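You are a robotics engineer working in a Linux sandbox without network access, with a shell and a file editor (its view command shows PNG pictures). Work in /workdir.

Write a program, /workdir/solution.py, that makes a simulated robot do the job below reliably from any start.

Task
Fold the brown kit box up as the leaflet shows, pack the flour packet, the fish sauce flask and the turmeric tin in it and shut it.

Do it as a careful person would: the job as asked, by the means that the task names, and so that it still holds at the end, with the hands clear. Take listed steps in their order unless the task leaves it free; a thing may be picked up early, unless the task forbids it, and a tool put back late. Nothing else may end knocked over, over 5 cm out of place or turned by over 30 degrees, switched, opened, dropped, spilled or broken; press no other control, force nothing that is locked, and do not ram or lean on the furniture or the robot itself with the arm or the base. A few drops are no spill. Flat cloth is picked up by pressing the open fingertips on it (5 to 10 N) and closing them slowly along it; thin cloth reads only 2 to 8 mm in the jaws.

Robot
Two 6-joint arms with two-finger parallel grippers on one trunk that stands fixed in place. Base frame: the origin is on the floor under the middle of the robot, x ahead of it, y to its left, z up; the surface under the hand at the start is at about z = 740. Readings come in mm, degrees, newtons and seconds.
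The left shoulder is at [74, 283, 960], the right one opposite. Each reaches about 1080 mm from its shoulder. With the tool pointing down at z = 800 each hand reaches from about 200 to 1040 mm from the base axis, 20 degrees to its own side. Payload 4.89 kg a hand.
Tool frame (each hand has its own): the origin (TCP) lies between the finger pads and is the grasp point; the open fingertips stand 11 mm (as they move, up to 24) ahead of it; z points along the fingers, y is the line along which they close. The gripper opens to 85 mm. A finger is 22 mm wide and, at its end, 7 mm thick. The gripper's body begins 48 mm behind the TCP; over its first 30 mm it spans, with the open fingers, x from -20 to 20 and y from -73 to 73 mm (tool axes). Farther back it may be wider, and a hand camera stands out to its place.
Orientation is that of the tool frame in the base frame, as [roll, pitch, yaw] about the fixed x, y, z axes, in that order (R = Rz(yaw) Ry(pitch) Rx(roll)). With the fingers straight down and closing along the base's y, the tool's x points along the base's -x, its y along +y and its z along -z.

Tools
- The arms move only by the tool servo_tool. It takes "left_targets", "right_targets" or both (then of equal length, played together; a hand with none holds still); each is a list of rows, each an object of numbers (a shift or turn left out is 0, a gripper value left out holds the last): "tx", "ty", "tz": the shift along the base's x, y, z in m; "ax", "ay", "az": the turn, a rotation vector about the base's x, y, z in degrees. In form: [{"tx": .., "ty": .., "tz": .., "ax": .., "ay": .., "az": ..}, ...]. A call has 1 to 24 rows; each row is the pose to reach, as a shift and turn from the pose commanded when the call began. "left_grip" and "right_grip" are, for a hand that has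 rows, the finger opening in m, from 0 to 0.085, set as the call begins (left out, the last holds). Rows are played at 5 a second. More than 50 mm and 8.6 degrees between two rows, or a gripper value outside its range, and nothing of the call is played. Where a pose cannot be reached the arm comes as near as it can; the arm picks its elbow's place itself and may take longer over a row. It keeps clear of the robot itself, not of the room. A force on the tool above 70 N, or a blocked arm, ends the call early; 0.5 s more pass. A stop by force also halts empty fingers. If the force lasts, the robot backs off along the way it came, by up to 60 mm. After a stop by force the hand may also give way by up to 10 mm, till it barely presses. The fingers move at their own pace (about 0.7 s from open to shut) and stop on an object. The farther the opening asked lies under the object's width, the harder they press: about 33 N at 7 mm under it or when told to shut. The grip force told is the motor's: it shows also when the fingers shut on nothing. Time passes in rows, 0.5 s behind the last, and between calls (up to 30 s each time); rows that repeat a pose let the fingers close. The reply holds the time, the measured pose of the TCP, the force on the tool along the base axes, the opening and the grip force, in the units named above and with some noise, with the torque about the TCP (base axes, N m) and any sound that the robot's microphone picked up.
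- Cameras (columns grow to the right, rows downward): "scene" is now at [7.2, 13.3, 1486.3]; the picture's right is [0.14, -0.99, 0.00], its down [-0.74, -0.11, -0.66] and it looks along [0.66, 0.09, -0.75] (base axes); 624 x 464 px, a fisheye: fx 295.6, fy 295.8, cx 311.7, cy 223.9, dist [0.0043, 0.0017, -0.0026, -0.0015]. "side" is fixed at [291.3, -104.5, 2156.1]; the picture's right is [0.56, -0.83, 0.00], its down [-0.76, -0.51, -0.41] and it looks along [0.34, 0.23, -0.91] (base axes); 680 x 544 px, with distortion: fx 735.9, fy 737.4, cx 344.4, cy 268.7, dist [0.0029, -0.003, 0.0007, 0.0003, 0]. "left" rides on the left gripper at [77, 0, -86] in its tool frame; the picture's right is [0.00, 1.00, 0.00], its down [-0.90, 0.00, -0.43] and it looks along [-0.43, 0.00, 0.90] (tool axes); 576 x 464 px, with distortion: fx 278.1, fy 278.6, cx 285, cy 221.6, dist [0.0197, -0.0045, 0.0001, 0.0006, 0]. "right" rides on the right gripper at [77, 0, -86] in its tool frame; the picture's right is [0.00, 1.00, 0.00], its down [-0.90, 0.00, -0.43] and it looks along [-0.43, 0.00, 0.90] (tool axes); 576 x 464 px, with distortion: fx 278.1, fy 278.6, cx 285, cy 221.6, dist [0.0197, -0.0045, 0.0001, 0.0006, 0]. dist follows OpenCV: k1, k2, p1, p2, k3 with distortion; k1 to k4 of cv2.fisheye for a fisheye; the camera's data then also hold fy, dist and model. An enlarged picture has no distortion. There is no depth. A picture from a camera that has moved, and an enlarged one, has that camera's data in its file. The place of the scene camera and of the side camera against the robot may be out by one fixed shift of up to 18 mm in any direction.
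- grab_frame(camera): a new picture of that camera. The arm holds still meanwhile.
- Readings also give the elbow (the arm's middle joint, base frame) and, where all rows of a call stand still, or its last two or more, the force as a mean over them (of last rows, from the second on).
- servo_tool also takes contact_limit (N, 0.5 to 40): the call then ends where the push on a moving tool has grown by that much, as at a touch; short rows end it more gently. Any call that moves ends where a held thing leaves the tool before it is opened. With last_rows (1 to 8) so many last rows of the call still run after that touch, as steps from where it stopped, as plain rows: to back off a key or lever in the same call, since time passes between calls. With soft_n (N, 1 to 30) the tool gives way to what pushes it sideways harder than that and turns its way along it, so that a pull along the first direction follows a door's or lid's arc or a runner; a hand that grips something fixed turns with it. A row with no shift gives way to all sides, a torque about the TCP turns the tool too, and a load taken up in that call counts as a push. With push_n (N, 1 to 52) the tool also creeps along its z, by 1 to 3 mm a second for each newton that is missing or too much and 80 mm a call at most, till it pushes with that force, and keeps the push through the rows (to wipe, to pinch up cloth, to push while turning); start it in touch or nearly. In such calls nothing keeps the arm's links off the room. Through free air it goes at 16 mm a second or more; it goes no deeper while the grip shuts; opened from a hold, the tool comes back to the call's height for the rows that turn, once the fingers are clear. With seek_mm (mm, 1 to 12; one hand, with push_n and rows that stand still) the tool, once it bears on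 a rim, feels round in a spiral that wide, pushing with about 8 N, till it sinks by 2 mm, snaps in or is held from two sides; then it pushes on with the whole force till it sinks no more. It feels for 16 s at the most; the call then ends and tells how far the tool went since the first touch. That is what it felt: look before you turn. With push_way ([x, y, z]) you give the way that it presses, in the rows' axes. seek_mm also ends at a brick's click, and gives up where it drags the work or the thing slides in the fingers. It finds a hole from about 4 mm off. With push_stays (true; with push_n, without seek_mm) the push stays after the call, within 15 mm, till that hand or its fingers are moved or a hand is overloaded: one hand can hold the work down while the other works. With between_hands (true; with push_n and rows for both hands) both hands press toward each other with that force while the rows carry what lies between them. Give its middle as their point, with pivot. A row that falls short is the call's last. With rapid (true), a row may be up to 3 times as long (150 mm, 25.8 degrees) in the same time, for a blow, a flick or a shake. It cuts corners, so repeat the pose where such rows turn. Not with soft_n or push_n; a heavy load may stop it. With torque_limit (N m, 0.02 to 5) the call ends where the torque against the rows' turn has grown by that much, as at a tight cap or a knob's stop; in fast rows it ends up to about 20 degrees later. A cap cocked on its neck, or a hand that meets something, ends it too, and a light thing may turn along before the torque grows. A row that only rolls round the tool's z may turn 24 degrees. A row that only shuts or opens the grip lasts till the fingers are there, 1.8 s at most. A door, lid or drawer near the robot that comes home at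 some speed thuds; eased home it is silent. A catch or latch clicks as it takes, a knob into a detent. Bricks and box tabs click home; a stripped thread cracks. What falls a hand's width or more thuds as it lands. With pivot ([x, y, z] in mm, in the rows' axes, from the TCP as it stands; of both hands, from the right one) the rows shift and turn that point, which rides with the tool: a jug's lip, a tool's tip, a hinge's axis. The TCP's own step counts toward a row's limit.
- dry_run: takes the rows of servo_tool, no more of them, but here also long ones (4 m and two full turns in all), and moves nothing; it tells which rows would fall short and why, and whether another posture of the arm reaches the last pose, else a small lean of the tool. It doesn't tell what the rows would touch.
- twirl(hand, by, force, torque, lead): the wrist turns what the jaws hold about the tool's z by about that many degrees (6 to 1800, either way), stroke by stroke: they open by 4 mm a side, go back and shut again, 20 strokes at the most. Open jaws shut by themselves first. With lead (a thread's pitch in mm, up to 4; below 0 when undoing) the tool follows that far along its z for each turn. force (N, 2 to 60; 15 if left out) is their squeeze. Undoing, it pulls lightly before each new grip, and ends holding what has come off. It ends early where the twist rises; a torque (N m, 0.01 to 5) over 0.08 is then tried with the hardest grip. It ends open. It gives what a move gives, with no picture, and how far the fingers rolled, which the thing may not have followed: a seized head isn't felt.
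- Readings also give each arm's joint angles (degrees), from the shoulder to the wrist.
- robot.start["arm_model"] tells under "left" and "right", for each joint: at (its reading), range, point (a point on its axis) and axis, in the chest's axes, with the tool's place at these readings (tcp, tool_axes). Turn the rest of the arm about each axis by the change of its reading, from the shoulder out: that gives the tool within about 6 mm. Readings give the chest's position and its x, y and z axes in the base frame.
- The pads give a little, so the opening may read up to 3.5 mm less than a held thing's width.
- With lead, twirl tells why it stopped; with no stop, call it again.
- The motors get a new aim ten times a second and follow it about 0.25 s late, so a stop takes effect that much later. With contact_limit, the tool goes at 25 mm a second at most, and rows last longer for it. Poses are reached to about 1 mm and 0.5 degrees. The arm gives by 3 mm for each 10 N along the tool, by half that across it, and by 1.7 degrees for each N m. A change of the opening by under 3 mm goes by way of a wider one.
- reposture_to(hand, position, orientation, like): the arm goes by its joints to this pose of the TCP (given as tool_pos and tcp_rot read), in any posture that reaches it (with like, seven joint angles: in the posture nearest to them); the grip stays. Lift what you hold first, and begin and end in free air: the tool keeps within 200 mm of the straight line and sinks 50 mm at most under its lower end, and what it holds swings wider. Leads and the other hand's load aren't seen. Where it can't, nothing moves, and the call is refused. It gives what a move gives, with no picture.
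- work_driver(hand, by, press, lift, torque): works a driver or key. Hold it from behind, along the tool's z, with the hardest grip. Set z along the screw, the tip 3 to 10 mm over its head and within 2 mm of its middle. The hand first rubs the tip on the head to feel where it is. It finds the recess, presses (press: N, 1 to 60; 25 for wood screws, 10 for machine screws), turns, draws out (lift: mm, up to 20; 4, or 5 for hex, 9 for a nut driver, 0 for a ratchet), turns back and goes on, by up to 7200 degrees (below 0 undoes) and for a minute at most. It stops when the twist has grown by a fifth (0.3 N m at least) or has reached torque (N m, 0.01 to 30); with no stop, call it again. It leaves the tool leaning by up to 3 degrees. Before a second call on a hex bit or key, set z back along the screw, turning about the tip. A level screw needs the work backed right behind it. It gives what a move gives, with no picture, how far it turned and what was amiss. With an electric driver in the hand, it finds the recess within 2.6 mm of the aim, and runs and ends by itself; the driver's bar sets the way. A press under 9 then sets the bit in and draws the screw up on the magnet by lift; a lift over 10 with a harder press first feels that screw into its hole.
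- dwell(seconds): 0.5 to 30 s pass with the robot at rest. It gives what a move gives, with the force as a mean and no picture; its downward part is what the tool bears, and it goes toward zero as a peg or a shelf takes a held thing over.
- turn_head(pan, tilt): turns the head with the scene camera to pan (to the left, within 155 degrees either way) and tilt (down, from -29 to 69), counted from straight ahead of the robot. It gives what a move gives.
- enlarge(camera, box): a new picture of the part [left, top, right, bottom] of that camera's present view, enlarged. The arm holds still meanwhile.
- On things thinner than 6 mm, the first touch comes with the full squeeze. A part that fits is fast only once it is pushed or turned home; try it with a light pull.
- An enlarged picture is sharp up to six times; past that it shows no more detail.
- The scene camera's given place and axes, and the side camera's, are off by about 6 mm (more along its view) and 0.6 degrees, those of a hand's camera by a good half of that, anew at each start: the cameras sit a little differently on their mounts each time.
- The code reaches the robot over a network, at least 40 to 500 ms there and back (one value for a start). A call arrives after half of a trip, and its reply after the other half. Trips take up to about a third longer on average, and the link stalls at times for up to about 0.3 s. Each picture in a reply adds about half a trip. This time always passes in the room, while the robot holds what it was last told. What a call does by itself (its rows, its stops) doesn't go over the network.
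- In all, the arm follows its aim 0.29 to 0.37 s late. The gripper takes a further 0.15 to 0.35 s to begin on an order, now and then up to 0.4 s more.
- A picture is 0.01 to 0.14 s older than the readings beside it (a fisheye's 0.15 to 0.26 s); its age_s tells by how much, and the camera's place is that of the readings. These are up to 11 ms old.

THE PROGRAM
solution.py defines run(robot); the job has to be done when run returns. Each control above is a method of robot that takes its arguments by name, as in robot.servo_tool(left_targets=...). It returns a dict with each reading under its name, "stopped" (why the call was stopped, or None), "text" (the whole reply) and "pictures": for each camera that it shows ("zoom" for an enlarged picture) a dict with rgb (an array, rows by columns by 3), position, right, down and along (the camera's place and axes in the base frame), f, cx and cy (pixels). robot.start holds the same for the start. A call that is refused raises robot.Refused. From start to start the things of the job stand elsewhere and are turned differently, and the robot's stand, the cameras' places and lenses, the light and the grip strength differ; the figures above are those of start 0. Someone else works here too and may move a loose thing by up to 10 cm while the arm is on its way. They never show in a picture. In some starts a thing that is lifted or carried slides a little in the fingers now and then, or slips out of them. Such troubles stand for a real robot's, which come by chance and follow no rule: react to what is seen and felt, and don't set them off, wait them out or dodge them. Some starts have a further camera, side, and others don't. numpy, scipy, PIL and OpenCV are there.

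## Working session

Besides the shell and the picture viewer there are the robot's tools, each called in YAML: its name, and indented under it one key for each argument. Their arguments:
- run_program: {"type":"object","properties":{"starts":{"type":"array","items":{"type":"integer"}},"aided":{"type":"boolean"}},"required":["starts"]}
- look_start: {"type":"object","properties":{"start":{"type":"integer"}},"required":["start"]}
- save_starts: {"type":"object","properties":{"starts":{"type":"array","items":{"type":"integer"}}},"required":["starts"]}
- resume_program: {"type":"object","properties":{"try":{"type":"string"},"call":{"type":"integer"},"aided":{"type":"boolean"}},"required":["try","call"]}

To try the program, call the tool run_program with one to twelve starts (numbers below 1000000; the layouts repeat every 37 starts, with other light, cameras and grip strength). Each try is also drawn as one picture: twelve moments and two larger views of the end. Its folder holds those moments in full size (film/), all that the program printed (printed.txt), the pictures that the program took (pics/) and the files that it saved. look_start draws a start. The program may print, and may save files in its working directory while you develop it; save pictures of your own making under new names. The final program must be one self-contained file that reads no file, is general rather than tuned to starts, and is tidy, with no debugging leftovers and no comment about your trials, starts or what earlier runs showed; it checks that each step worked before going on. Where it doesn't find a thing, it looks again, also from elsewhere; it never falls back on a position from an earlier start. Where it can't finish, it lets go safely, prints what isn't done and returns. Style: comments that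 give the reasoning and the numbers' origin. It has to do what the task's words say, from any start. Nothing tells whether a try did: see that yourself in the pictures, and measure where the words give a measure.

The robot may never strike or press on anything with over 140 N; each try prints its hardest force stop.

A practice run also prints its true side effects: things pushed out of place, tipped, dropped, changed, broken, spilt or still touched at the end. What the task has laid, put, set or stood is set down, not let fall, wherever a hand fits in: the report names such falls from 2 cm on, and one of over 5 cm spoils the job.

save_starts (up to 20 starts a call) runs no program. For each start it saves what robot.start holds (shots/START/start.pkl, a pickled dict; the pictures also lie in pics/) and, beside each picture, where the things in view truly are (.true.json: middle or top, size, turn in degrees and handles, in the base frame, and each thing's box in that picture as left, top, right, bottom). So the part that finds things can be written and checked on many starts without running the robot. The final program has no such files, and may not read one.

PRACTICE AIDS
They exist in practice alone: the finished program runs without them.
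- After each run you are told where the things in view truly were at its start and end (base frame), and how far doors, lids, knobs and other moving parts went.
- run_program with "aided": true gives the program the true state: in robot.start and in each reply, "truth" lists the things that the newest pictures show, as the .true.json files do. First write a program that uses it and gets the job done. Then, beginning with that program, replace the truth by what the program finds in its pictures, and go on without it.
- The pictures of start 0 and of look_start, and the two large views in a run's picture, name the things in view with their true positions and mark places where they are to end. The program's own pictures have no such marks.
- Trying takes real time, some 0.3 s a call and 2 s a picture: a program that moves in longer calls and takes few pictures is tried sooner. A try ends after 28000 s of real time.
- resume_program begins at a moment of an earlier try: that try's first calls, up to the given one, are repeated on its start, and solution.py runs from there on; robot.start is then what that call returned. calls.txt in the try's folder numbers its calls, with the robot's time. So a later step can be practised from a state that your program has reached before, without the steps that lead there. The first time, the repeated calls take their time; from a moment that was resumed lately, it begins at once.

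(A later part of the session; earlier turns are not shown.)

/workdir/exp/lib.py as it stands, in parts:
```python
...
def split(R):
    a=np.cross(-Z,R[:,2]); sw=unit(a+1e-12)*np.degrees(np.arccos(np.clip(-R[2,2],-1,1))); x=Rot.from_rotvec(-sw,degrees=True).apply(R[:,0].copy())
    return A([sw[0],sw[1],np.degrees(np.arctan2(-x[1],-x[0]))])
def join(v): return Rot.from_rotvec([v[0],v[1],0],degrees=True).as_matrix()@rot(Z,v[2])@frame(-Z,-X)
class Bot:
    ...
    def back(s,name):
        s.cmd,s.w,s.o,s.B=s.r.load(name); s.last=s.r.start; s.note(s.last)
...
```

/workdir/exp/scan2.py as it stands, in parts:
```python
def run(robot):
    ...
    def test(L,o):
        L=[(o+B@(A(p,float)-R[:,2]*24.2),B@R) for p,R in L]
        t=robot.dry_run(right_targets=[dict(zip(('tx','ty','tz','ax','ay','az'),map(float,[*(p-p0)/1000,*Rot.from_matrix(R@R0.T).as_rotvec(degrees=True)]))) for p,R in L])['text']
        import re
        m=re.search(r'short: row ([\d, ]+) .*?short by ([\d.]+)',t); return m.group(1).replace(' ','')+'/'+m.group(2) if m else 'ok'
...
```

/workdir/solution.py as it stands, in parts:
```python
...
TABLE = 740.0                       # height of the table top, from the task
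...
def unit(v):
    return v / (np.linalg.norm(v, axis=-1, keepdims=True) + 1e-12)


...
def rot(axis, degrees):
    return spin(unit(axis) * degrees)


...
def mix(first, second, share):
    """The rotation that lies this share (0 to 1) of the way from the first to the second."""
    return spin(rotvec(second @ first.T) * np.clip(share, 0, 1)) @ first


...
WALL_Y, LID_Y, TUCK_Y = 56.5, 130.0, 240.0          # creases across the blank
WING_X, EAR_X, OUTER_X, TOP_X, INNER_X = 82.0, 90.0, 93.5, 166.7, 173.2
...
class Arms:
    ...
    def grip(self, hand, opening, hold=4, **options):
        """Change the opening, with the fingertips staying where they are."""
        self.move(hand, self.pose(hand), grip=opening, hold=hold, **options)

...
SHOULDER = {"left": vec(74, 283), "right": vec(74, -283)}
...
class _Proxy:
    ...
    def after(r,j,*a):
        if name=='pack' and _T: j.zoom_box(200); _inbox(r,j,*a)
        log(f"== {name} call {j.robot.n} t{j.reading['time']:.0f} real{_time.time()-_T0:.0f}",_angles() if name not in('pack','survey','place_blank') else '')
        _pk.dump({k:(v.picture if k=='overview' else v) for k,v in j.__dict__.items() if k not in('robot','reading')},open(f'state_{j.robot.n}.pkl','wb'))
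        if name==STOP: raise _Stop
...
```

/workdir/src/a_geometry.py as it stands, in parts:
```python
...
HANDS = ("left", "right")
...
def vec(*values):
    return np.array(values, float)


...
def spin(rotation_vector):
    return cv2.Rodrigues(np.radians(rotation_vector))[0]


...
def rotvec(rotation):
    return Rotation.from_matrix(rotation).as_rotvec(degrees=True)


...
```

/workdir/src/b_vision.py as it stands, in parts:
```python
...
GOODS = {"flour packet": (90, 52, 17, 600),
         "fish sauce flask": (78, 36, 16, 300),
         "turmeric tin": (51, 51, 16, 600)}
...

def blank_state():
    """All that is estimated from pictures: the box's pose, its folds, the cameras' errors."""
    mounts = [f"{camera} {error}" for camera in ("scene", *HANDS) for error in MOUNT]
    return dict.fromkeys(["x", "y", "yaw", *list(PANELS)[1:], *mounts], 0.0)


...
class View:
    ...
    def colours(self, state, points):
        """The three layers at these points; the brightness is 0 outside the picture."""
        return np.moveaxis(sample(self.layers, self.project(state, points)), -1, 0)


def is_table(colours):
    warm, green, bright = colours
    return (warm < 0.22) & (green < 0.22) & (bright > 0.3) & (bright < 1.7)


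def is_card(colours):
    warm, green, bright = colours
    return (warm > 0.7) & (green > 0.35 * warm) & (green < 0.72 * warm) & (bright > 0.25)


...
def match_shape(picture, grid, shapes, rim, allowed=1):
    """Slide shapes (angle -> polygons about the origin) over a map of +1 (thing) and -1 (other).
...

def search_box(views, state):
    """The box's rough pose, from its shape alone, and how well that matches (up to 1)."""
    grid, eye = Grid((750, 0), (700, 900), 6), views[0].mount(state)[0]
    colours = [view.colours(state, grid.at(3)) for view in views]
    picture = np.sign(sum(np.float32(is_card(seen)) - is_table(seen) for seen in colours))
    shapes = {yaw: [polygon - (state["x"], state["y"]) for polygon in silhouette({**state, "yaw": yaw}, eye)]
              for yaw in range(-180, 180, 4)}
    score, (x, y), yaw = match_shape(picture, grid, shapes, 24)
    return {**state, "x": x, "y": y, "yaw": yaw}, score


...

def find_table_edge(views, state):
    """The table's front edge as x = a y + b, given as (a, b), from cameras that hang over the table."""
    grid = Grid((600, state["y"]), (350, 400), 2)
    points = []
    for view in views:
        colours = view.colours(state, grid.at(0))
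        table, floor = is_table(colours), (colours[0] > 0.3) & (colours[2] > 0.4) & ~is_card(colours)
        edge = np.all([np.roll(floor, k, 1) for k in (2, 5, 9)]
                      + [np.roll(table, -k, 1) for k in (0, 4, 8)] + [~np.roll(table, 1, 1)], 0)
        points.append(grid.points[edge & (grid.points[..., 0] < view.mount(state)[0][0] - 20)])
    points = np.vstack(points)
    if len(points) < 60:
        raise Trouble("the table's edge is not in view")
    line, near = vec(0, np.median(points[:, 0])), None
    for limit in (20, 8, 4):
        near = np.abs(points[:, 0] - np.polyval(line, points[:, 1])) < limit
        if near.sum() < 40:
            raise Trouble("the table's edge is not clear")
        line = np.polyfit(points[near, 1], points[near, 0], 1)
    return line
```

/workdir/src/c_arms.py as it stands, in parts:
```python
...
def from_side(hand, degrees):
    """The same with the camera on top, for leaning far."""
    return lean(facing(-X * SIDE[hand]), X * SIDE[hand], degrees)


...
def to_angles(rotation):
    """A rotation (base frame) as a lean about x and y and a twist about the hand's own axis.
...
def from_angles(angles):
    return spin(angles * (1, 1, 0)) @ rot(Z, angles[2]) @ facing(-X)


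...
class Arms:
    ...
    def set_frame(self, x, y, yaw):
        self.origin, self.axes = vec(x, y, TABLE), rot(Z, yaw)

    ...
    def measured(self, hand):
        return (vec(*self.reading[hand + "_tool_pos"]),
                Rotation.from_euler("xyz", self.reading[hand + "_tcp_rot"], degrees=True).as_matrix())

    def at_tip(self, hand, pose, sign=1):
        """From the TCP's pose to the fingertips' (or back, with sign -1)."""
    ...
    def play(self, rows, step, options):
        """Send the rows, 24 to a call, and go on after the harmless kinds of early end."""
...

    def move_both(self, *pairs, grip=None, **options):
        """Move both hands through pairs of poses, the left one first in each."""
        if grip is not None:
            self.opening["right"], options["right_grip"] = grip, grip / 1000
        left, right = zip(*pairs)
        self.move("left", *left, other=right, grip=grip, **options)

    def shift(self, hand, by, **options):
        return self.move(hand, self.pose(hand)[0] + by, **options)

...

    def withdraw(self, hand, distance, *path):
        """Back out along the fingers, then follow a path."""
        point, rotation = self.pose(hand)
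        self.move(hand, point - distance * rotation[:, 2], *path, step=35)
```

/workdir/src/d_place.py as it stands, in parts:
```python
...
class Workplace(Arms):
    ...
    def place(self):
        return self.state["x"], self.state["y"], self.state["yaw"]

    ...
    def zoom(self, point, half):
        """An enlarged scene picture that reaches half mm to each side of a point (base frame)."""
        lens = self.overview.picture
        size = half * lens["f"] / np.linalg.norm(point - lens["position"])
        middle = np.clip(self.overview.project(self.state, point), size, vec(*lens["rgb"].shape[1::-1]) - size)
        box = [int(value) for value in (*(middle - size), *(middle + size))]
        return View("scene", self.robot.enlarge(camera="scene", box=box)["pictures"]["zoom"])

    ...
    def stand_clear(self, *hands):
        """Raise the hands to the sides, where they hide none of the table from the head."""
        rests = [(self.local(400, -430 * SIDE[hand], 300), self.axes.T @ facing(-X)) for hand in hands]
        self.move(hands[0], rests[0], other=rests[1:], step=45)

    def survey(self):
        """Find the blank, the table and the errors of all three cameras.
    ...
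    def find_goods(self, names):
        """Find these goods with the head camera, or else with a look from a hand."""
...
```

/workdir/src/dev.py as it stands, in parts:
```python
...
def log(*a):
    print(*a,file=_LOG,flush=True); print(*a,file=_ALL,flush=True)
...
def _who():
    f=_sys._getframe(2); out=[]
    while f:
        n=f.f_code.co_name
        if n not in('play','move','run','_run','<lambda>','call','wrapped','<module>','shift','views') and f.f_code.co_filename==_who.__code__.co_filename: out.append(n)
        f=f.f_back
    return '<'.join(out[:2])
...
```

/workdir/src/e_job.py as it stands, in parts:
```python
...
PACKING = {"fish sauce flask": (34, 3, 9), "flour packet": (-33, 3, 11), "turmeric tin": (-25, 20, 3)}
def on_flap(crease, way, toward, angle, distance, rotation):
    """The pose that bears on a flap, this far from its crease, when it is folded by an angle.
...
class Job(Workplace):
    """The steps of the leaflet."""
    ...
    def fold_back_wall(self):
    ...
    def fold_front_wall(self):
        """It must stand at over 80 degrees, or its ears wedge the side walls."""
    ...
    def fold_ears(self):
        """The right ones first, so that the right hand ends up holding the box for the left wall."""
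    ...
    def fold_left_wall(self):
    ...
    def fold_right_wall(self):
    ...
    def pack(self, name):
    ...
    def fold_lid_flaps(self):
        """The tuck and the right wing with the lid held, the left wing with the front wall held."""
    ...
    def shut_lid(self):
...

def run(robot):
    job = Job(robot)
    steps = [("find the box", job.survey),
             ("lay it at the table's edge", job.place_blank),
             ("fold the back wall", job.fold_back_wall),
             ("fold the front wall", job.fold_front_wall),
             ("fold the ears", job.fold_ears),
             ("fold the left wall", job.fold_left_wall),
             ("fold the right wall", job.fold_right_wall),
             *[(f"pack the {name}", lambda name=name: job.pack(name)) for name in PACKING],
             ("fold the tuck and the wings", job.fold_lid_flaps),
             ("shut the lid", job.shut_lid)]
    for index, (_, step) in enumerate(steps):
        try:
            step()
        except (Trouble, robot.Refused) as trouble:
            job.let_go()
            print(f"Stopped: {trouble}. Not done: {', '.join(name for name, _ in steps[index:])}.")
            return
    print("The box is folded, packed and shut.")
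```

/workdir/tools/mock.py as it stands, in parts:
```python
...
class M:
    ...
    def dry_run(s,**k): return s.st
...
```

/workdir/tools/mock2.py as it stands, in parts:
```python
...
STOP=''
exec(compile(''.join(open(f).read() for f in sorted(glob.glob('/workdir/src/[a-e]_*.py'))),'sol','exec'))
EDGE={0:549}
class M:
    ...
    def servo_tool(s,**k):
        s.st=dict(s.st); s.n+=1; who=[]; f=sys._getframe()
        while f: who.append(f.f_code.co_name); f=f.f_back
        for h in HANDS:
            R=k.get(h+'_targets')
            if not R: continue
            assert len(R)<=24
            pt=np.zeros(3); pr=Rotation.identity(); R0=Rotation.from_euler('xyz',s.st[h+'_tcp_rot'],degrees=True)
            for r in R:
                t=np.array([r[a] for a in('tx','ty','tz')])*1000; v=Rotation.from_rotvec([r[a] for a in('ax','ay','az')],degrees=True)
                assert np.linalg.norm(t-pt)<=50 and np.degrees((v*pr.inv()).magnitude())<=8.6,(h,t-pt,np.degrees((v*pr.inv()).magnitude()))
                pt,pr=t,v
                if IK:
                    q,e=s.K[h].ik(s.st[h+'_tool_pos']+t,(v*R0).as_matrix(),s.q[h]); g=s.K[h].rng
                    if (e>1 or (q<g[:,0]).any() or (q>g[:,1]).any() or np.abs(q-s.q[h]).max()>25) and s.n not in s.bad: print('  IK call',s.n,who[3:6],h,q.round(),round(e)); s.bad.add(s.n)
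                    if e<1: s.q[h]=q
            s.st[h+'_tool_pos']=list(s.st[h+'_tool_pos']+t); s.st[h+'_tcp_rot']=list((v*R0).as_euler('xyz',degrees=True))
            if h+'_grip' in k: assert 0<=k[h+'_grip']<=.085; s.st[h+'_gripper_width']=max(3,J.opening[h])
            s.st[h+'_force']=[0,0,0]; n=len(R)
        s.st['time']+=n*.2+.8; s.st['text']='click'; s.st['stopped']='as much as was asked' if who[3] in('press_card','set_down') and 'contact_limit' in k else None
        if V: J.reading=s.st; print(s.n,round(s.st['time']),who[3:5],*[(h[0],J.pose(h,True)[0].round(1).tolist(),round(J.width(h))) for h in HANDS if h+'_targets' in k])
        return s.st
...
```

```bash
cd /workdir && cat > tools/record.py <<'E'
"record both hands' TCP poses of the folding steps for given box poses -> exp/dry.py"
import sys
args=sys.argv[1:]; sys.argv=sys.argv[:1]
exec(open('/workdir/tools/mock2.py').read())
REC=[]; _st=M.servo_tool
def st(s,**k):
    who=[]; f=sys._getframe(1)
    while f:
        if f.f_code.co_name not in('play','move','shift','<lambda>','withdraw','grip','push','move_both'): who.append(f.f_code.co_name)
        f=f.f_back
    n=len(k.get('left_targets') or k['right_targets'])
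    for i in range(n):
        P=[]
        for h in HANDS:
            p=np.array(s.st[h+'_tool_pos']); R=Rotation.from_euler('xyz',s.st[h+'_tcp_rot'],degrees=True).as_matrix()
            if h+'_targets' in k:
                r=k[h+'_targets'][i]; p=p+1000*vec(r['tx'],r['ty'],r['tz']); R=spin(vec(r['ax'],r['ay'],r['az']))@R
            P+=[*p,*to_angles(R)]
        P=np.array(P); d=np.abs(P-REC[-1][1]).reshape(2,2,3) if REC else np.full((2,2,3),99.)
        m=(np.linalg.norm(d,axis=2)/(45,14)).max()
        if m>1 or (i==n-1 and m>.3): REC.append((who[0],P))
    r=_st(s,**k); r['stopped']='as much as was asked' if who[0] in('press_card','set_down') and 'contact_limit' in k else None
    return r
M.servo_tool=st
out={}
for a in args:
    x,y=map(float,a.split(',')); N=15; m=M(N); j=Job(m); j.survey(); j.state.update(x=x,y=y,yaw=-90.); j.set_frame(*j.place()); j.edge=vec(0,x-75)
    for n,(gx,gy) in zip(GOODS,((x+60,y+400),(x+170,y-400),(x+20,y-390))): m.T[n]['centre']=vec(gx,gy,748)
    j.find_goods(GOODS); REC.clear()
    j.fold_back_wall(); j.fold_front_wall(); j.fold_ears(); j.fold_left_wall(); j.fold_right_wall(); [j.pack(n) for n in PACKING]; j.fold_lid_flaps(); j.shut_lid()
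    out[a]=[(w,P.round(1).tolist()) for w,P in REC]; print(a,len(REC))
open('/workdir/exp/dry.py','w').write('DATA='+repr(out)+'''
def run(robot):
    j=Job(robot); j.stand_clear(*HANDS); t0=_time.time(); A={h:j.aim[h] for h in HANDS}
    here=np.concatenate([np.r_[A[h][0],to_angles(A[h][1])] for h in HANDS])
    for key,L in DATA.items():
        log('###',key,round(_time.time()-t0))
        for i in range(0,len(L),21):
            if _time.time()-t0>300: return
            C=L[i:i+21]; first=np.array(C[0][1]); up=first+np.array([0,60,120,0,0,0,0,-60,120,0,0,0])
            P=[(here+up)/2,up]+[np.array(c[1]) for c in C]; k={}
            for h,o in(('left',0),('right',6)):
                k[h+'_targets']=[dict(zip(('tx','ty','tz','ax','ay','az'),np.r_[(p[o:o+3]-A[h][0])/1000,rotvec(from_angles(p[o+3:o+6])@A[h][1].T)].tolist())) for p in P]
            try: t=robot.dry_run(**k)['text']
            except robot.Refused as e: t='short REFUSED '+str(e)
            if 'short' in t or i==0: log(i,' '.join(f"{n+3}:{c[0]}" for n,c in enumerate(C) if n==0 or c[0]!=C[n-1][0]),'|',' '.join(l for l in t.split('\\n') if not l.startswith(('time','left_','right_','chest','head','hardest','stops')))[:600])
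''')
E
time python3 tools/record.py 466,-35 466,95 466,30 520,-35 520,95 673,-35 673,95 && ./xp exp/dry.py
```

```text
466,-35 401
466,95 400
466,30 400
520,-35 401
520,95 400
673,-35 401
673,95 400
real	0m15.223s
user	0m14.724s
sys	0m0.448s
```

run_program:
  starts: [126]
  aided: true

```text
start 126: the program ran to its end; ended at 34 s after 141 calls; force stops 0; side effects: none; picture: runs/047_start126/film.png
truly, at the start (base frame, mm): brown kit box middle [554.0, -122.0, 741.0], turned -59.0 degrees; flour packet middle [663.0, 307.0, 748.0], turned 120.0 degrees; brown kit box inside top [557.0, -120.0, 743.0], turned -59.0 degrees; fish sauce flask middle [717.0, -453.0, 748.0], turned 44.0 degrees; turmeric tin middle [503.0, -414.0, 748.0], turned -169.0 degrees; brown kit box right front ear middle [535.0, -268.0, 741.0], turned to -0.0 degrees (shut 90.0, open 0.0); brown kit box right inner wall middle [662.0, -301.0, 741.0], turned to 0.0 degrees (shut 90.0, open 0.0); brown kit box left back ear middle [573.0, 24.0, 741.0], turned to 0.0 degrees (shut 90.0, open 0.0); brown kit box right wall top middle [642.0, -267.0, 741.0], turned to 0.0 degrees (shut 90.0, open 0.0); brown kit box left outer wall middle [487.0, -10.0, 741.0], turned to -0.0 degrees (shut 90.0, open 0.0); brown kit box right outer wall middle [621.0, -233.0, 741.0], turned to -0.0 degrees (shut 90.0, open 0.0); brown kit box left wall top middle [466.0, 24.0, 741.0], turned to 0.0 degrees (shut 90.0, open 0.0); brown kit box left lid wing middle [655.0, 67.0, 741.0], turned to 0.0 degrees (shut 90.0, open 0.0); brown kit box left inner wall middle [446.0, 57.0, 741.0], turned to 0.0 degrees (shut 90.0, open 0.0); brown kit box back wall middle [634.0, -74.0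, 741.0], turned to -0.0 degrees (shut 90.0, open 0.0); brown kit box front wall middle [474.0, -169.0, 741.0], turned to 0.0 degrees (shut 90.0, open 0.0)
truly, at the end (base frame, mm): brown kit box middle [554.0, -122.0, 741.0], turned -59.0 degrees; flour packet middle [663.0, 307.0, 748.0], turned 120.0 degrees; brown kit box inside top [557.0, -120.0, 743.0], turned -59.0 degrees; fish sauce flask middle [717.0, -453.0, 748.0], turned 44.0 degrees; turmeric tin middle [503.0, -414.0, 748.0], turned -169.0 degrees; brown kit box right front ear middle [535.0, -268.0, 741.0], turned to -0.0 degrees (shut 90.0, open 0.0); brown kit box front wall middle [474.0, -169.0, 741.0], turned to 0.0 degrees (shut 90.0, open 0.0); brown kit box right wall top middle [642.0, -267.0, 741.0], turned to 0.0 degrees (shut 90.0, open 0.0); brown kit box right inner wall middle [662.0, -301.0, 741.0], turned to 0.0 degrees (shut 90.0, open 0.0); brown kit box right outer wall middle [621.0, -233.0, 741.0], turned to -0.0 degrees (shut 90.0, open 0.0)
truly, parts that move: brown kit box right front ear turns from 90 (shut) to 0 (open) degrees: -0 at the start, -0 to -0 on the way, -0 at the end; brown kit box right inner wall turns from 90 (shut) to 0 (open) degrees: 0 at the start, 0 to 0 on the way, 0 at the end; brown kit box left back ear turns from 90 (shut) to 0 (open) degrees: 0 at the start, 0 to 0 on the way, 0 at the end; brown kit box right wall top turns from 90 (shut) to 0 (open) degrees: 0 at the start, 0 to 0 on the way, 0 at the end; brown kit box left outer wall turns from 90 (shut) to 0 (open) degrees: -0 at the start, -0 to -0 on the way, -0 at the end; brown kit box right outer wall turns from 90 (shut) to 0 (open) degrees: -0 at the start, -0 to -0 on the way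, -0 at the end; brown kit box left wall top turns from 90 (shut) to 0 (open) degrees: 0 at the start, 0 to 0 on the way, 0 at the end; brown kit box left lid wing turns from 90 (shut) to 0 (open) degrees: 0 at the start, 0 to 0 on the way, 0 at the end
```

```bash
cd /workdir; cut -c1-700 $(ls -d runs/* | tail -1)/log.txt
```

```text
### 466,-35 0
0 3:raise_back_wall | every row is in reach
### 466,95 12
0 3:raise_back_wall | every row is in reach
### 466,30 23
0 3:raise_back_wall | every row is in reach
### 520,-35 34
0 3:raise_back_wall | every row is in reach
### 520,95 45
0 3:raise_back_wall | every row is in reach
### 673,-35 56
0 3:raise_back_wall | every row is in reach
### 673,95 67
0 3:raise_back_wall | every row is in reach
```

```bash
cd /workdir; ./build && cp solution.py /tmp/before.py && awk 'length>100{print FILENAME":"FNR": "$0}' src/[a-e]_*.py | sed 's|src/||'; python3 -m black --version; python3 -m pyflakes solution.py
```

```text
1531 solution.py
b_vision.py:54:         index = np.clip(np.round((points - self.corner) / self.cell), 0, vec(*self.points.shape[1::-1]) - 1)
b_vision.py:96:             scale = angle * np.polyval([*lens["dist"][::-1], 1], angle ** 2) / np.sqrt(square + 1e-12)
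b_vision.py:100:             scale = np.polyval([k3, k2, k1, 1], np.minimum(square, 3))    # holds in the picture only
b_vision.py:103:         return np.stack([lens["f"] * x + lens["cx"], lens.get("fy", lens["f"]) * y + lens["cy"]], -1)
b_vision.py:193:         slopes = np.array([(errors(change + 0.01 * e) - error) / 0.01 for e in np.eye(len(names))]).T
b_vision.py:234:     half = np.ceil((max(np.abs(np.vstack(shape)).max() for shape in shapes.values()) + rim) / grid.cell)
b_vision.py:239:         scores = cv2.filter2D(picture, -1, kernel / np.abs(kernel).sum(), borderType=cv2.BORDER_CONSTANT)
b_vision.py:250:     shapes = {yaw: [polygon - (state["x"], state["y"]) for polygon in silhouette({**state, "yaw": yaw}, eye)]
b_vision.py:289:         matches.append(match_shape(picture, near, shapes, 8, np.linalg.norm(near.points - middle, axis=-1) < 35))
b_vision.py:295:     """The table's front edge as x = a y + b, given as (a, b), from cameras that hang over the table."""
b_vision.py:300:         table, floor = is_table(colours), (colours[0] > 0.3) & (colours[2] > 0.4) & ~is_card(colours)
c_arms.py:47:     tilt = unit(np.cross(-Z, rotation[:, 2])) * np.degrees(np.arccos(np.clip(-rotation[2, 2], -1, 1)))
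c_arms.py:99:                 Rotation.from_euler("xyz", self.reading[hand + "_tcp_rot"], degrees=True).as_matrix())
d_place.py:23:     return {f"{camera} {error}": spread for error, spread in zip(MOUNT, 3 * [shift] + 3 * [turn] + [0.5])}
d_place.py:58:         middle = np.clip(self.overview.project(self.state, point), size, vec(*lens["rgb"].shape[1::-1]) - size)
d_place.py:63:         return self.zoom(vec(self.state["x"], self.state["y"], TABLE + 40) + rot(Z, self.state["yaw"]) @ (40 * Y), half)
d_place.py:67:         rests = [(self.local(400, -430 * SIDE[hand], 300), self.axes.T @ facing(-X)) for hand in hands]
d_place.py:95:             state = fit_box([scene], state, mount_spread("scene", 12, 0.6), (40, 30, 20, 12, 8, 5, 3, 2.5))[0]
d_place.py:118:             moved, more = fit_box(views, moved, {**spread, "x": 15, "y": 15, "yaw": 4}, (20, 12, 8, 5, 3, 2.5))
d_place.py:175:         zones = {name: np.linalg.norm(grid.points - middle, axis=-1) < np.hypot(*GOODS[name][:2]) / 2 + 10
d_place.py:192:                         - 100 * min(clearance[cells].min(), 35) + 100 * (clearance[cells] == 0).sum()
d_place.py:232:         ways = [unit(way * np.sign(way @ (0.5 * SIDE[hand] * X - Y)) - Y) for hand, way in zip(HANDS, ways)]
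d_place.py:238:                 self.move_both(*[both(pair, -5) for pair in places[1:]], step=5, hold=1, contact_limit=20)
d_place.py:241:         self.move_both([(point + 120 * Z, rotation) for point, rotation in map(self.pose, HANDS)], step=30)
d_place.py:251:         free &= np.abs(np.linalg.norm(grid.points - SHOULDER[hand], axis=-1) - 590) < 230     # easy reach
d_place.py:301:                 way = np.r_[SHOULDER[hand] - self.goods[name][0], 0] @ self.axes    # reaches farthest
d_place.py:316:             # The goods are flat, so the fingertips feel their way down to the table for a deep grip.
e_job.py:11: PACKING = {"fish sauce flask": (34, 3, 9), "flour packet": (-33, 3, 11), "turmeric tin": (-25, 20, 3)}
e_job.py:60:         """No finger gets under card that lies flat, so the blank is tipped over the table's edge."""
e_job.py:64:             return on_flap(BACK_CREASE + 50 * X, Y, Z, angle, distance, mix(low, high, (angle - 20) / 60))
e_job.py:75:         self.move("right", *[on_back(angle, 215) for angle in range(10, 101, 10)], on_back(102, 55), step=25)
e_job.py:99:             return on_flap(vec(50, -WALL_Y, MID), -Y, Z, angle, distance, mix(low, high, (angle - 50) / 50))
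e_job.py:105:                   *[on_front(angle, np.interp(angle, (0, 60), (62, 56))) for angle in range(-10, 131, 10)],
e_job.py:113:         self.move("right", *[on_front(angle) for angle in range(130, 59, -10)], (70, -110, 110), step=12)
e_job.py:134:         """The right ones first, so that the right hand ends up holding the box for the left wall."""
e_job.py:156:         """Sweep the ear at the back (end 1) or front (-1) round to 168 degrees; half of it stays."""
e_job.py:158:         first, last = rot(Z, 6 * s * end) @ from_side(hand, 60), rot(Z, -25 * s * end) @ from_side(hand, 50)
e_job.py:162:             rotation, distance = mix(first, last, (angle - 40) / 110), np.interp(angle, (-45, 0, 30, 100), (56, 42, 40, 30))
e_job.py:163:             point = on_flap(vec(EAR_X * s, WALL_Y * end, 0), X * s, -Y * end, angle, distance, rotation)[0]
e_job.py:174:         self.get_under_side_flap("left", -10, held, about(vec(90, -56, 0), rot(Y, 7) @ rot(X, 8), held, 17 * Z))
e_job.py:176:         self.move("left", *[on_side_flap("left", angle, -10) for angle in (*range(20, 91, 10), *range(80, 29, -10))], step=22)
e_job.py:178:         self.track({"front": 83, "back": 64, "left outer": 39, "left top": 1, "left inner": 1}, hands=["right"])
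e_job.py:180:         self.move("left", *[on_side_flap("left", angle, 8) for angle in range(30, 91, 10)], step=20, hold=1)
e_job.py:195:         self.move("right", *[on_side_flap("right", angle, 8) for angle in range(20, 91, 10)], step=20, hold=1)
e_job.py:204:         """The other hand tips the box, so that the flap leaves the table, and sets it down again."""
e_job.py:224:         point, rotation = about(BACK_CREASE, rot(X, back - 83.5), (vec(91, 24, 38), lean(FRONT, -Y, 19)))
e_job.py:241:             """The pose that has the inner finger's pad at x, or the hand's middle if no opening is given."""
e_job.py:275:         self.state.update({f"{hand} {panel}": 90.0 for panel in ("front ear", "back ear", "outer", "top", "inner")})
e_job.py:365:         """To 112 degrees only. The spring it keeps presses it on the front wall and holds the lid."""
e_job.py:375:         """Hook the wing round with one finger, then pinch it flat on the lid: it comes back to 90."""
e_job.py:397:         """A lid whose tuck is outside springs up again. That shows from the side, not from the head."""
e_job.py:407:         """Clamp the tuck in past square, so that it passes inside the front wall, and press home."""
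e_job.py:411:         behind = [stop + offset for offset in ((-170, 10, 70), (-100, 18, 10), (-40, 18, 0), (0, 14, 0))]
e_job.py:425:                 self.move("right", astride(lid, tuck)[0], grip=astride(lid, tuck)[1], step=5, hold=1)
e_job.py:433:             return (LID_CREASE + rot(X, lid) @ Z * 65 - rot(X, tilt) @ Y * width / 2, rot(X, tilt) @ facing(X))
e_job.py:435:         self.move("right", *[back_finger(lid, tilt, opening) for lid, tilt in ((63, 22), (64, 14), (66, 7), (67, 0))], step=8)
python3.13: No module named black
python3.13: No module named pyflakes
```

```bash
cd /workdir && ls -la src /tmp/before.py && ./build && cmp solution.py /tmp/before.py && echo same && ls runs | tail -3 && grep -n "len(rows) + 3" src/c_arms.py && grep -n "190, -60, 115" src/e_job.py
```

```text
-rw-r--r-- 1 agent agent 77395 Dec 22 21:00 /tmp/before.py

src:
total 100
drwxr-xr-x  2 agent agent  4096 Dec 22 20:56 .
drwxr-xr-x 10 agent agent  4096 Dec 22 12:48 ..
-rw-r--r--  1 agent agent  7664 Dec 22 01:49 a_geometry.py
-rw-r--r--  1 agent agent 15915 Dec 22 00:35 b_vision.py
-rw-r--r--  1 agent agent 10795 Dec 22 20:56 c_arms.py
-rw-r--r--  1 agent agent 18079 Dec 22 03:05 d_place.py
-rw-r--r--  1 agent agent  5531 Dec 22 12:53 dev.py
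-rw-r--r--  1 agent agent 24942 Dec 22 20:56 e_job.py
1531 solution.py
same
046_start126
046_start145
047_start126
150:        for _ in range(len(rows) + 3):
103:        self.move("right", ((190, -60, 115), low), (60, -152, 45), (50, -160, 20), grip=0)
```

```bash
cd /workdir && cat > /tmp/fmt.py <<'E'
import re,glob,ast
W=100
manual={
'"""The table\'s front edge as x = a y + b, given as (a, b), from cameras that hang over the table."""':'"""The table\'s front edge x = a y + b as (a, b), from cameras that hang over the table."""',
'    # holds in the picture only':'    # valid inside the picture',
'< 230     # easy reach':'< 230',
'@ self.axes    # reaches farthest':'@ self.axes',
'# The goods are flat, so the fingertips feel their way down to the table for a deep grip.':'# The goods are flat, so the fingertips feel down to the table for a deep grip.',
'"""No finger gets under card that lies flat, so the blank is tipped over the table\'s edge."""':'"""No finger gets under flat card, so the blank is tipped over the table\'s edge."""',
'"""The right ones first, so that the right hand ends up holding the box for the left wall."""':'"""The right ones first, so that the right hand then holds the box for the left wall."""',
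'"""Sweep the ear at the back (end 1) or front (-1) round to 168 degrees; half of it stays."""':'"""Sweep the back (end 1) or front (-1) ear round to 168 degrees; half of that stays."""',
'"""The other hand tips the box, so that the flap leaves the table, and sets it down again."""':'"""The other hand tips the box, so that the flap leaves the table, and sets it back."""',
'"""The pose that has the inner finger\'s pad at x, or the hand\'s middle if no opening is given."""':'"""The pose with the inner finger\'s pad at x; with no opening, the hand\'s middle."""',
'"""To 112 degrees only. The spring it keeps presses it on the front wall and holds the lid."""':'"""To 112 degrees only: its spring must press it on the front wall to hold the lid."""',
'"""Hook the wing round with one finger, then pinch it flat on the lid: it comes back to 90."""':'"""Hook the wing round with a finger and pinch it flat on the lid; it returns to 90."""',
'"""A lid whose tuck is outside springs up again. That shows from the side, not from the head."""':'"""A lid whose tuck is outside springs up. That shows from the side, not from the head."""',
'"""Clamp the tuck in past square, so that it passes inside the front wall, and press home."""':'"""Clamp the tuck past square, so that it passes inside the front wall, and press home."""',
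'        free &= np.abs(np.linalg.norm(grid.points - SHOULDER':'        # From 360 to 820 mm off the shoulder the hand reaches with ease.\n        free &= np.abs(np.linalg.norm(grid.points - SHOULDER',
'                way = np.r_[SHOULDER[hand]':'                # Leaning toward its shoulder, the hand reaches farthest.\n                way = np.r_[SHOULDER[hand]',
'    # valid inside the picture':'',
}
def wrap(line):
    if len(line)<=W: return [line]
    stack=[]; cands=[]; q=None
    for i,c in enumerate(line):
        if q: q=None if c==q else q; continue
        if c in '"\'': q=c
        elif c=='#': break
        elif c in '([{': stack.append(i)
        elif c in ')]}': stack and stack.pop()
        elif c==' ' and stack and i<=W:
            rest=line[i+1:]; ind=stack[-1]+1
            pen=0 if rest.startswith('for ') else 1 if line[i-1]==',' else 2 if re.match(r'(\+|-|<|&|/) ',rest) else None
            if pen is not None and ind+len(rest)<=W: cands.append((len(stack)*3+pen,-i,ind))
    if not cands: print('MANUAL',line); return [line]
    _,i,ind=min(cands); i=-i
    return [line[:i],' '*ind+line[i+1:]]
for f in sorted(glob.glob('src/[a-e]_*.py')):
    s=open(f).read()
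    for a,b in manual.items(): s=s.replace(a,b)
    s=s.replace('            scale = np.polyval([k3, k2, k1, 1]','            # The polynomial holds inside the picture only, hence the cap.\n            scale = np.polyval([k3, k2, k1, 1]')
    s='\n'.join(l for line in s.split('\n') for l in wrap(line)); open(f,'w').write(s)
E
cp -r src /tmp/src_before && python3 /tmp/fmt.py; ./build; diff /tmp/before.py solution.py | grep '^>' | cut -c3-
```

```text
MANUAL         table, floor = is_table(colours), (colours[0] > 0.3) & (colours[2] > 0.4) & ~is_card(colours)
MANUAL         first, last = rot(Z, 6 * s * end) @ from_side(hand, 60), rot(Z, -25 * s * end) @ from_side(hand, 50)
1574 solution.py
        index = np.clip(np.round((points - self.corner) / self.cell), 0,
                        vec(*self.points.shape[1::-1]) - 1)
            scale = angle * np.polyval([*lens["dist"][::-1], 1],
                                       angle ** 2) / np.sqrt(square + 1e-12)
            # The polynomial holds inside the picture only, hence the cap.
            scale = np.polyval([k3, k2, k1, 1], np.minimum(square, 3))
        return np.stack([lens["f"] * x + lens["cx"], lens.get("fy", lens["f"]) * y + lens["cy"]],
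                        -1)
        slopes = np.array([(errors(change + 0.01 * e) - error) / 0.01
                           for e in np.eye(len(names))]).T
    half = np.ceil((max(np.abs(np.vstack(shape)).max() for shape in shapes.values()) + rim)
                   / grid.cell)
        scores = cv2.filter2D(picture, -1, kernel / np.abs(kernel).sum(),
                              borderType=cv2.BORDER_CONSTANT)
    shapes = {yaw: [polygon - (state["x"], state["y"])
                    for polygon in silhouette({**state, "yaw": yaw}, eye)]
        matches.append(match_shape(picture, near, shapes, 8,
                                   np.linalg.norm(near.points - middle, axis=-1) < 35))
    """The table's front edge x = a y + b as (a, b), from cameras that hang over the table."""
    tilt = unit(np.cross(-Z,
                         rotation[:, 2])) * np.degrees(np.arccos(np.clip(-rotation[2, 2], -1, 1)))
                Rotation.from_euler("xyz", self.reading[hand + "_tcp_rot"],
                                    degrees=True).as_matrix())
    return {f"{camera} {error}": spread
            for error, spread in zip(MOUNT, 3 * [shift] + 3 * [turn] + [0.5])}
        middle = np.clip(self.overview.project(self.state, point), size,
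                         vec(*lens["rgb"].shape[1::-1]) - size)
        return self.zoom(vec(self.state["x"], self.state["y"], TABLE + 40)
                         + rot(Z, self.state["yaw"]) @ (40 * Y), half)
        rests = [(self.local(400, -430 * SIDE[hand], 300), self.axes.T @ facing(-X))
                 for hand in hands]
            state = fit_box([scene], state, mount_spread("scene", 12, 0.6),
                            (40, 30, 20, 12, 8, 5, 3, 2.5))[0]
            moved, more = fit_box(views, moved, {**spread, "x": 15, "y": 15, "yaw": 4},
                                  (20, 12, 8, 5, 3, 2.5))
        zones = {name: np.linalg.norm(grid.points - middle, axis=-1) < np.hypot(*GOODS[name][:2])
                 / 2 + 10
                        - 100 * min(clearance[cells].min(),
                                    35) + 100 * (clearance[cells] == 0).sum()
        ways = [unit(way * np.sign(way @ (0.5 * SIDE[hand] * X - Y)) - Y)
                for hand, way in zip(HANDS, ways)]
                self.move_both(*[both(pair, -5) for pair in places[1:]], step=5, hold=1,
                               contact_limit=20)
        self.move_both([(point + 120 * Z, rotation) for point, rotation in map(self.pose, HANDS)],
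                       step=30)
        # From 360 to 820 mm off the shoulder the hand reaches with ease.
        free &= np.abs(np.linalg.norm(grid.points - SHOULDER[hand], axis=-1) - 590) < 230
                # Leaning toward its shoulder, the hand reaches farthest.
                way = np.r_[SHOULDER[hand] - self.goods[name][0], 0] @ self.axes
            # The goods are flat, so the fingertips feel down to the table for a deep grip.
PACKING = {"fish sauce flask": (34, 3, 9), "flour packet": (-33, 3, 11),
           "turmeric tin": (-25, 20, 3)}
        """No finger gets under flat card, so the blank is tipped over the table's edge."""
            return on_flap(BACK_CREASE + 50 * X, Y, Z, angle, distance,
                           mix(low, high, (angle - 20) / 60))
        self.move("right", *[on_back(angle, 215) for angle in range(10, 101, 10)], on_back(102, 55),
                  step=25)
            return on_flap(vec(50, -WALL_Y, MID), -Y, Z, angle, distance,
                           mix(low, high, (angle - 50) / 50))
                  *[on_front(angle, np.interp(angle, (0, 60), (62, 56)))
                    for angle in range(-10, 131, 10)],
        self.move("right", *[on_front(angle) for angle in range(130, 59, -10)], (70, -110, 110),
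                  step=12)
        """The right ones first, so that the right hand then holds the box for the left wall."""
        """Sweep the back (end 1) or front (-1) ear round to 168 degrees; half of that stays."""
            rotation, distance = mix(first, last, (angle - 40)
                                     / 110), np.interp(angle, (-45, 0, 30, 100), (56, 42, 40, 30))
            point = on_flap(vec(EAR_X * s, WALL_Y * end, 0), X * s, -Y * end, angle, distance,
                            rotation)[0]
        self.get_under_side_flap("left", -10, held,
                                 about(vec(90, -56, 0), rot(Y, 7) @ rot(X, 8), held, 17 * Z))
        self.move("left", *[on_side_flap("left", angle, -10)
                            for angle in (*range(20, 91, 10), *range(80, 29, -10))], step=22)
        self.track({"front": 83, "back": 64, "left outer": 39, "left top": 1, "left inner": 1},
                   hands=["right"])
        self.move("left", *[on_side_flap("left", angle, 8) for angle in range(30, 91, 10)], step=20,
                  hold=1)
        self.move("right", *[on_side_flap("right", angle, 8) for angle in range(20, 91, 10)],
                  step=20, hold=1)
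        """The other hand tips the box, so that the flap leaves the table, and sets it back."""
        point, rotation = about(BACK_CREASE, rot(X, back - 83.5),
                                (vec(91, 24, 38), lean(FRONT, -Y, 19)))
            """The pose with the inner finger's pad at x; with no opening, the hand's middle."""
        self.state.update({f"{hand} {panel}": 90.0
                           for panel in ("front ear", "back ear", "outer", "top", "inner")})
        """To 112 degrees only: its spring must press it on the front wall to hold the lid."""
        """Hook the wing round with a finger and pinch it flat on the lid; it returns to 90."""
        """A lid whose tuck is outside springs up. That shows from the side, not from the head."""
        """Clamp the tuck past square, so that it passes inside the front wall, and press home."""
        behind = [stop + offset
                  for offset in ((-170, 10, 70), (-100, 18, 10), (-40, 18, 0), (0, 14, 0))]
                self.move("right", astride(lid, tuck)[0], grip=astride(lid, tuck)[1], step=5,
                          hold=1)
            return (LID_CREASE + rot(X, lid) @ Z * 65 - rot(X, tilt) @ Y * width / 2,
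                    rot(X, tilt) @ facing(X))
        self.move("right", *[back_finger(lid, tilt, opening)
                             for lid, tilt in ((63, 22), (64, 14), (66, 7), (67, 0))], step=8)
```

```bash
cd /workdir && python3 - <<'E'
def sub(p,*pairs):
    p='src/'+p; s=open(p).read()
    for a,b in pairs:
        assert s.count(a)==1,(p,a); s=s.replace(a,b)
    open(p,'w').write(s)
sub('b_vision.py',
('''            scale = angle * np.polyval([*lens["dist"][::-1], 1],
                                       angle ** 2) / np.sqrt(square + 1e-12)
''','''            radius = angle * np.polyval([*lens["dist"][::-1], 1], angle ** 2)
            scale = radius / np.sqrt(square + 1e-12)
'''),
('''        return np.stack([lens["f"] * x + lens["cx"], lens.get("fy", lens["f"]) * y + lens["cy"]],
                        -1)
''','''        return np.stack([lens["f"] * x + lens["cx"],
                         lens.get("fy", lens["f"]) * y + lens["cy"]], -1)
'''),
('''    half = np.ceil((max(np.abs(np.vstack(shape)).max() for shape in shapes.values()) + rim)
                   / grid.cell)
''','''    extent = max(np.abs(np.vstack(shape)).max() for shape in shapes.values())
    half = np.ceil((extent + rim) / grid.cell)
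'''),
('''        matches.append(match_shape(picture, near, shapes, 8,
                                   np.linalg.norm(near.points - middle, axis=-1) < 35))
''','''        allowed = np.linalg.norm(near.points - middle, axis=-1) < 35
        matches.append(match_shape(picture, near, shapes, 8, allowed))
'''),
('''        table, floor = is_table(colours), (colours[0] > 0.3) & (colours[2] > 0.4) & ~is_card(colours)
''','''        table = is_table(colours)
        floor = (colours[0] > 0.3) & (colours[2] > 0.4) & ~is_card(colours)
'''))
sub('c_arms.py',
('''    tilt = unit(np.cross(-Z,
                         rotation[:, 2])) * np.degrees(np.arccos(np.clip(-rotation[2, 2], -1, 1)))
''','''    slant = np.degrees(np.arccos(np.clip(-rotation[2, 2], -1, 1)))
    tilt = unit(np.cross(-Z, rotation[:, 2])) * slant
'''),
('''        return (vec(*self.reading[hand + "_tool_pos"]),
                Rotation.from_euler("xyz", self.reading[hand + "_tcp_rot"],
                                    degrees=True).as_matrix())
''','''        rotation = Rotation.from_euler("xyz", self.reading[hand + "_tcp_rot"], degrees=True)
        return vec(*self.reading[hand + "_tool_pos"]), rotation.as_matrix()
'''))
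sub('d_place.py',
('''        return self.zoom(vec(self.state["x"], self.state["y"], TABLE + 40)
                         + rot(Z, self.state["yaw"]) @ (40 * Y), half)
''','''        x, y, yaw = self.place()
        return self.zoom(vec(x, y, TABLE + 40) + rot(Z, yaw) @ (40 * Y), half)
'''),
('''        zones = {name: np.linalg.norm(grid.points - middle, axis=-1) < np.hypot(*GOODS[name][:2])
                 / 2 + 10
''','''        zones = {name: (np.linalg.norm(grid.points - middle, axis=-1)
                        < np.hypot(*GOODS[name][:2]) / 2 + 10)
'''),
('''                        - 100 * min(clearance[cells].min(),
                                    35) + 100 * (clearance[cells] == 0).sum()
''','''                        - 100 * min(clearance[cells].min(), 35)
                        + 100 * (clearance[cells] == 0).sum()
'''))
sub('e_job.py',
('''PACKING = {"fish sauce flask": (34, 3, 9), "flour packet": (-33, 3, 11),
''','''PACKING = {"fish sauce flask": (34, 3, 9),
           "flour packet": (-33, 3, 11),
'''),
('''        first, last = rot(Z, 6 * s * end) @ from_side(hand, 60), rot(Z, -25 * s * end) @ from_side(hand, 50)
''','''        first = rot(Z, 6 * s * end) @ from_side(hand, 60)
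        last = rot(Z, -25 * s * end) @ from_side(hand, 50)
        crease = vec(EAR_X * s, WALL_Y * end, 0)
'''),
('''            rotation, distance = mix(first, last, (angle - 40)
                                     / 110), np.interp(angle, (-45, 0, 30, 100), (56, 42, 40, 30))
            point = on_flap(vec(EAR_X * s, WALL_Y * end, 0), X * s, -Y * end, angle, distance,
                            rotation)[0]
''','''            rotation = mix(first, last, (angle - 40) / 110)
            distance = np.interp(angle, (-45, 0, 30, 100), (56, 42, 40, 30))
            point = on_flap(crease, X * s, -Y * end, angle, distance, rotation)[0]
'''))
E
./build; awk 'length>100' solution.py
cp solution.py /tmp/after.py
# same calls before and after the tidy?
sed "s#/workdir/src/#/tmp/src_before/#" tools/mock2.py > /tmp/mock_before.py
python3 /tmp/mock_before.py 15 2 -v | md5sum; python3 tools/mock2.py 15 2 -v | tee /tmp/o.txt | md5sum; tail -2 /tmp/o.txt
python3 - <<'E'
import pickle,numpy as np
def load(f):
    g={}; exec(open(f).read(),g); return g
A,B=load('/tmp/before.py'),load('/tmp/after.py'); S=pickle.load(open('/workdir/shots/0/start.pkl','rb'))
for g in (A,B):
    v=g['View']('scene',S['pictures']['scene']); st,sc=g['search_box']([v],{**g['blank_state'](),'x':700.})
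    hv=[g['View'](h,S['pictures'][h]) for h in g['HANDS']]
    try: e=g['find_table_edge'](hv,st)
    except Exception as x: e=repr(x)
    print(st['x'],st['y'],st['yaw'],round(sc,5),e,[g['find_good'](v,st,n,g['Grid']((750,0),(420,720),3)) for n in g['GOODS']])
# play() must end whatever the robot answers
for text,stopped in (("right hand out of reach, approached: row 1 (row 1: body; short by 12.0 mm and 5 degrees)",None),("x","row 1: the held thing left the tool")):
    class R:
        start=S; n=0
        def servo_tool(s,**k): s.n+=1; return {**S,'text':text,'stopped':stopped}
    r=R(); a=B['Arms'](r)
    try: a.shift('right',np.array([0,0,200.]),step=20); print('returned',r.n)
    except B['Trouble'] as t: print('Trouble',t,r.n)
E
```

```text
1576 solution.py
46b7c2f03da92d8dc5bd500eadf23dc4  -
46b7c2f03da92d8dc5bd500eadf23dc4  -
The box is folded, packed and shut.
   222 calls 595 s [39, 32, 28, 12]
716 60 -88 0.85025 Trouble("the table's edge is not in view") [None, (array([ 756. , -310.5]), 192), None]
716 60 -88 0.85025 Trouble("the table's edge is not in view") [None, (array([ 756. , -310.5]), 192), None]
returned 10
Trouble a move keeps ending early 13
```

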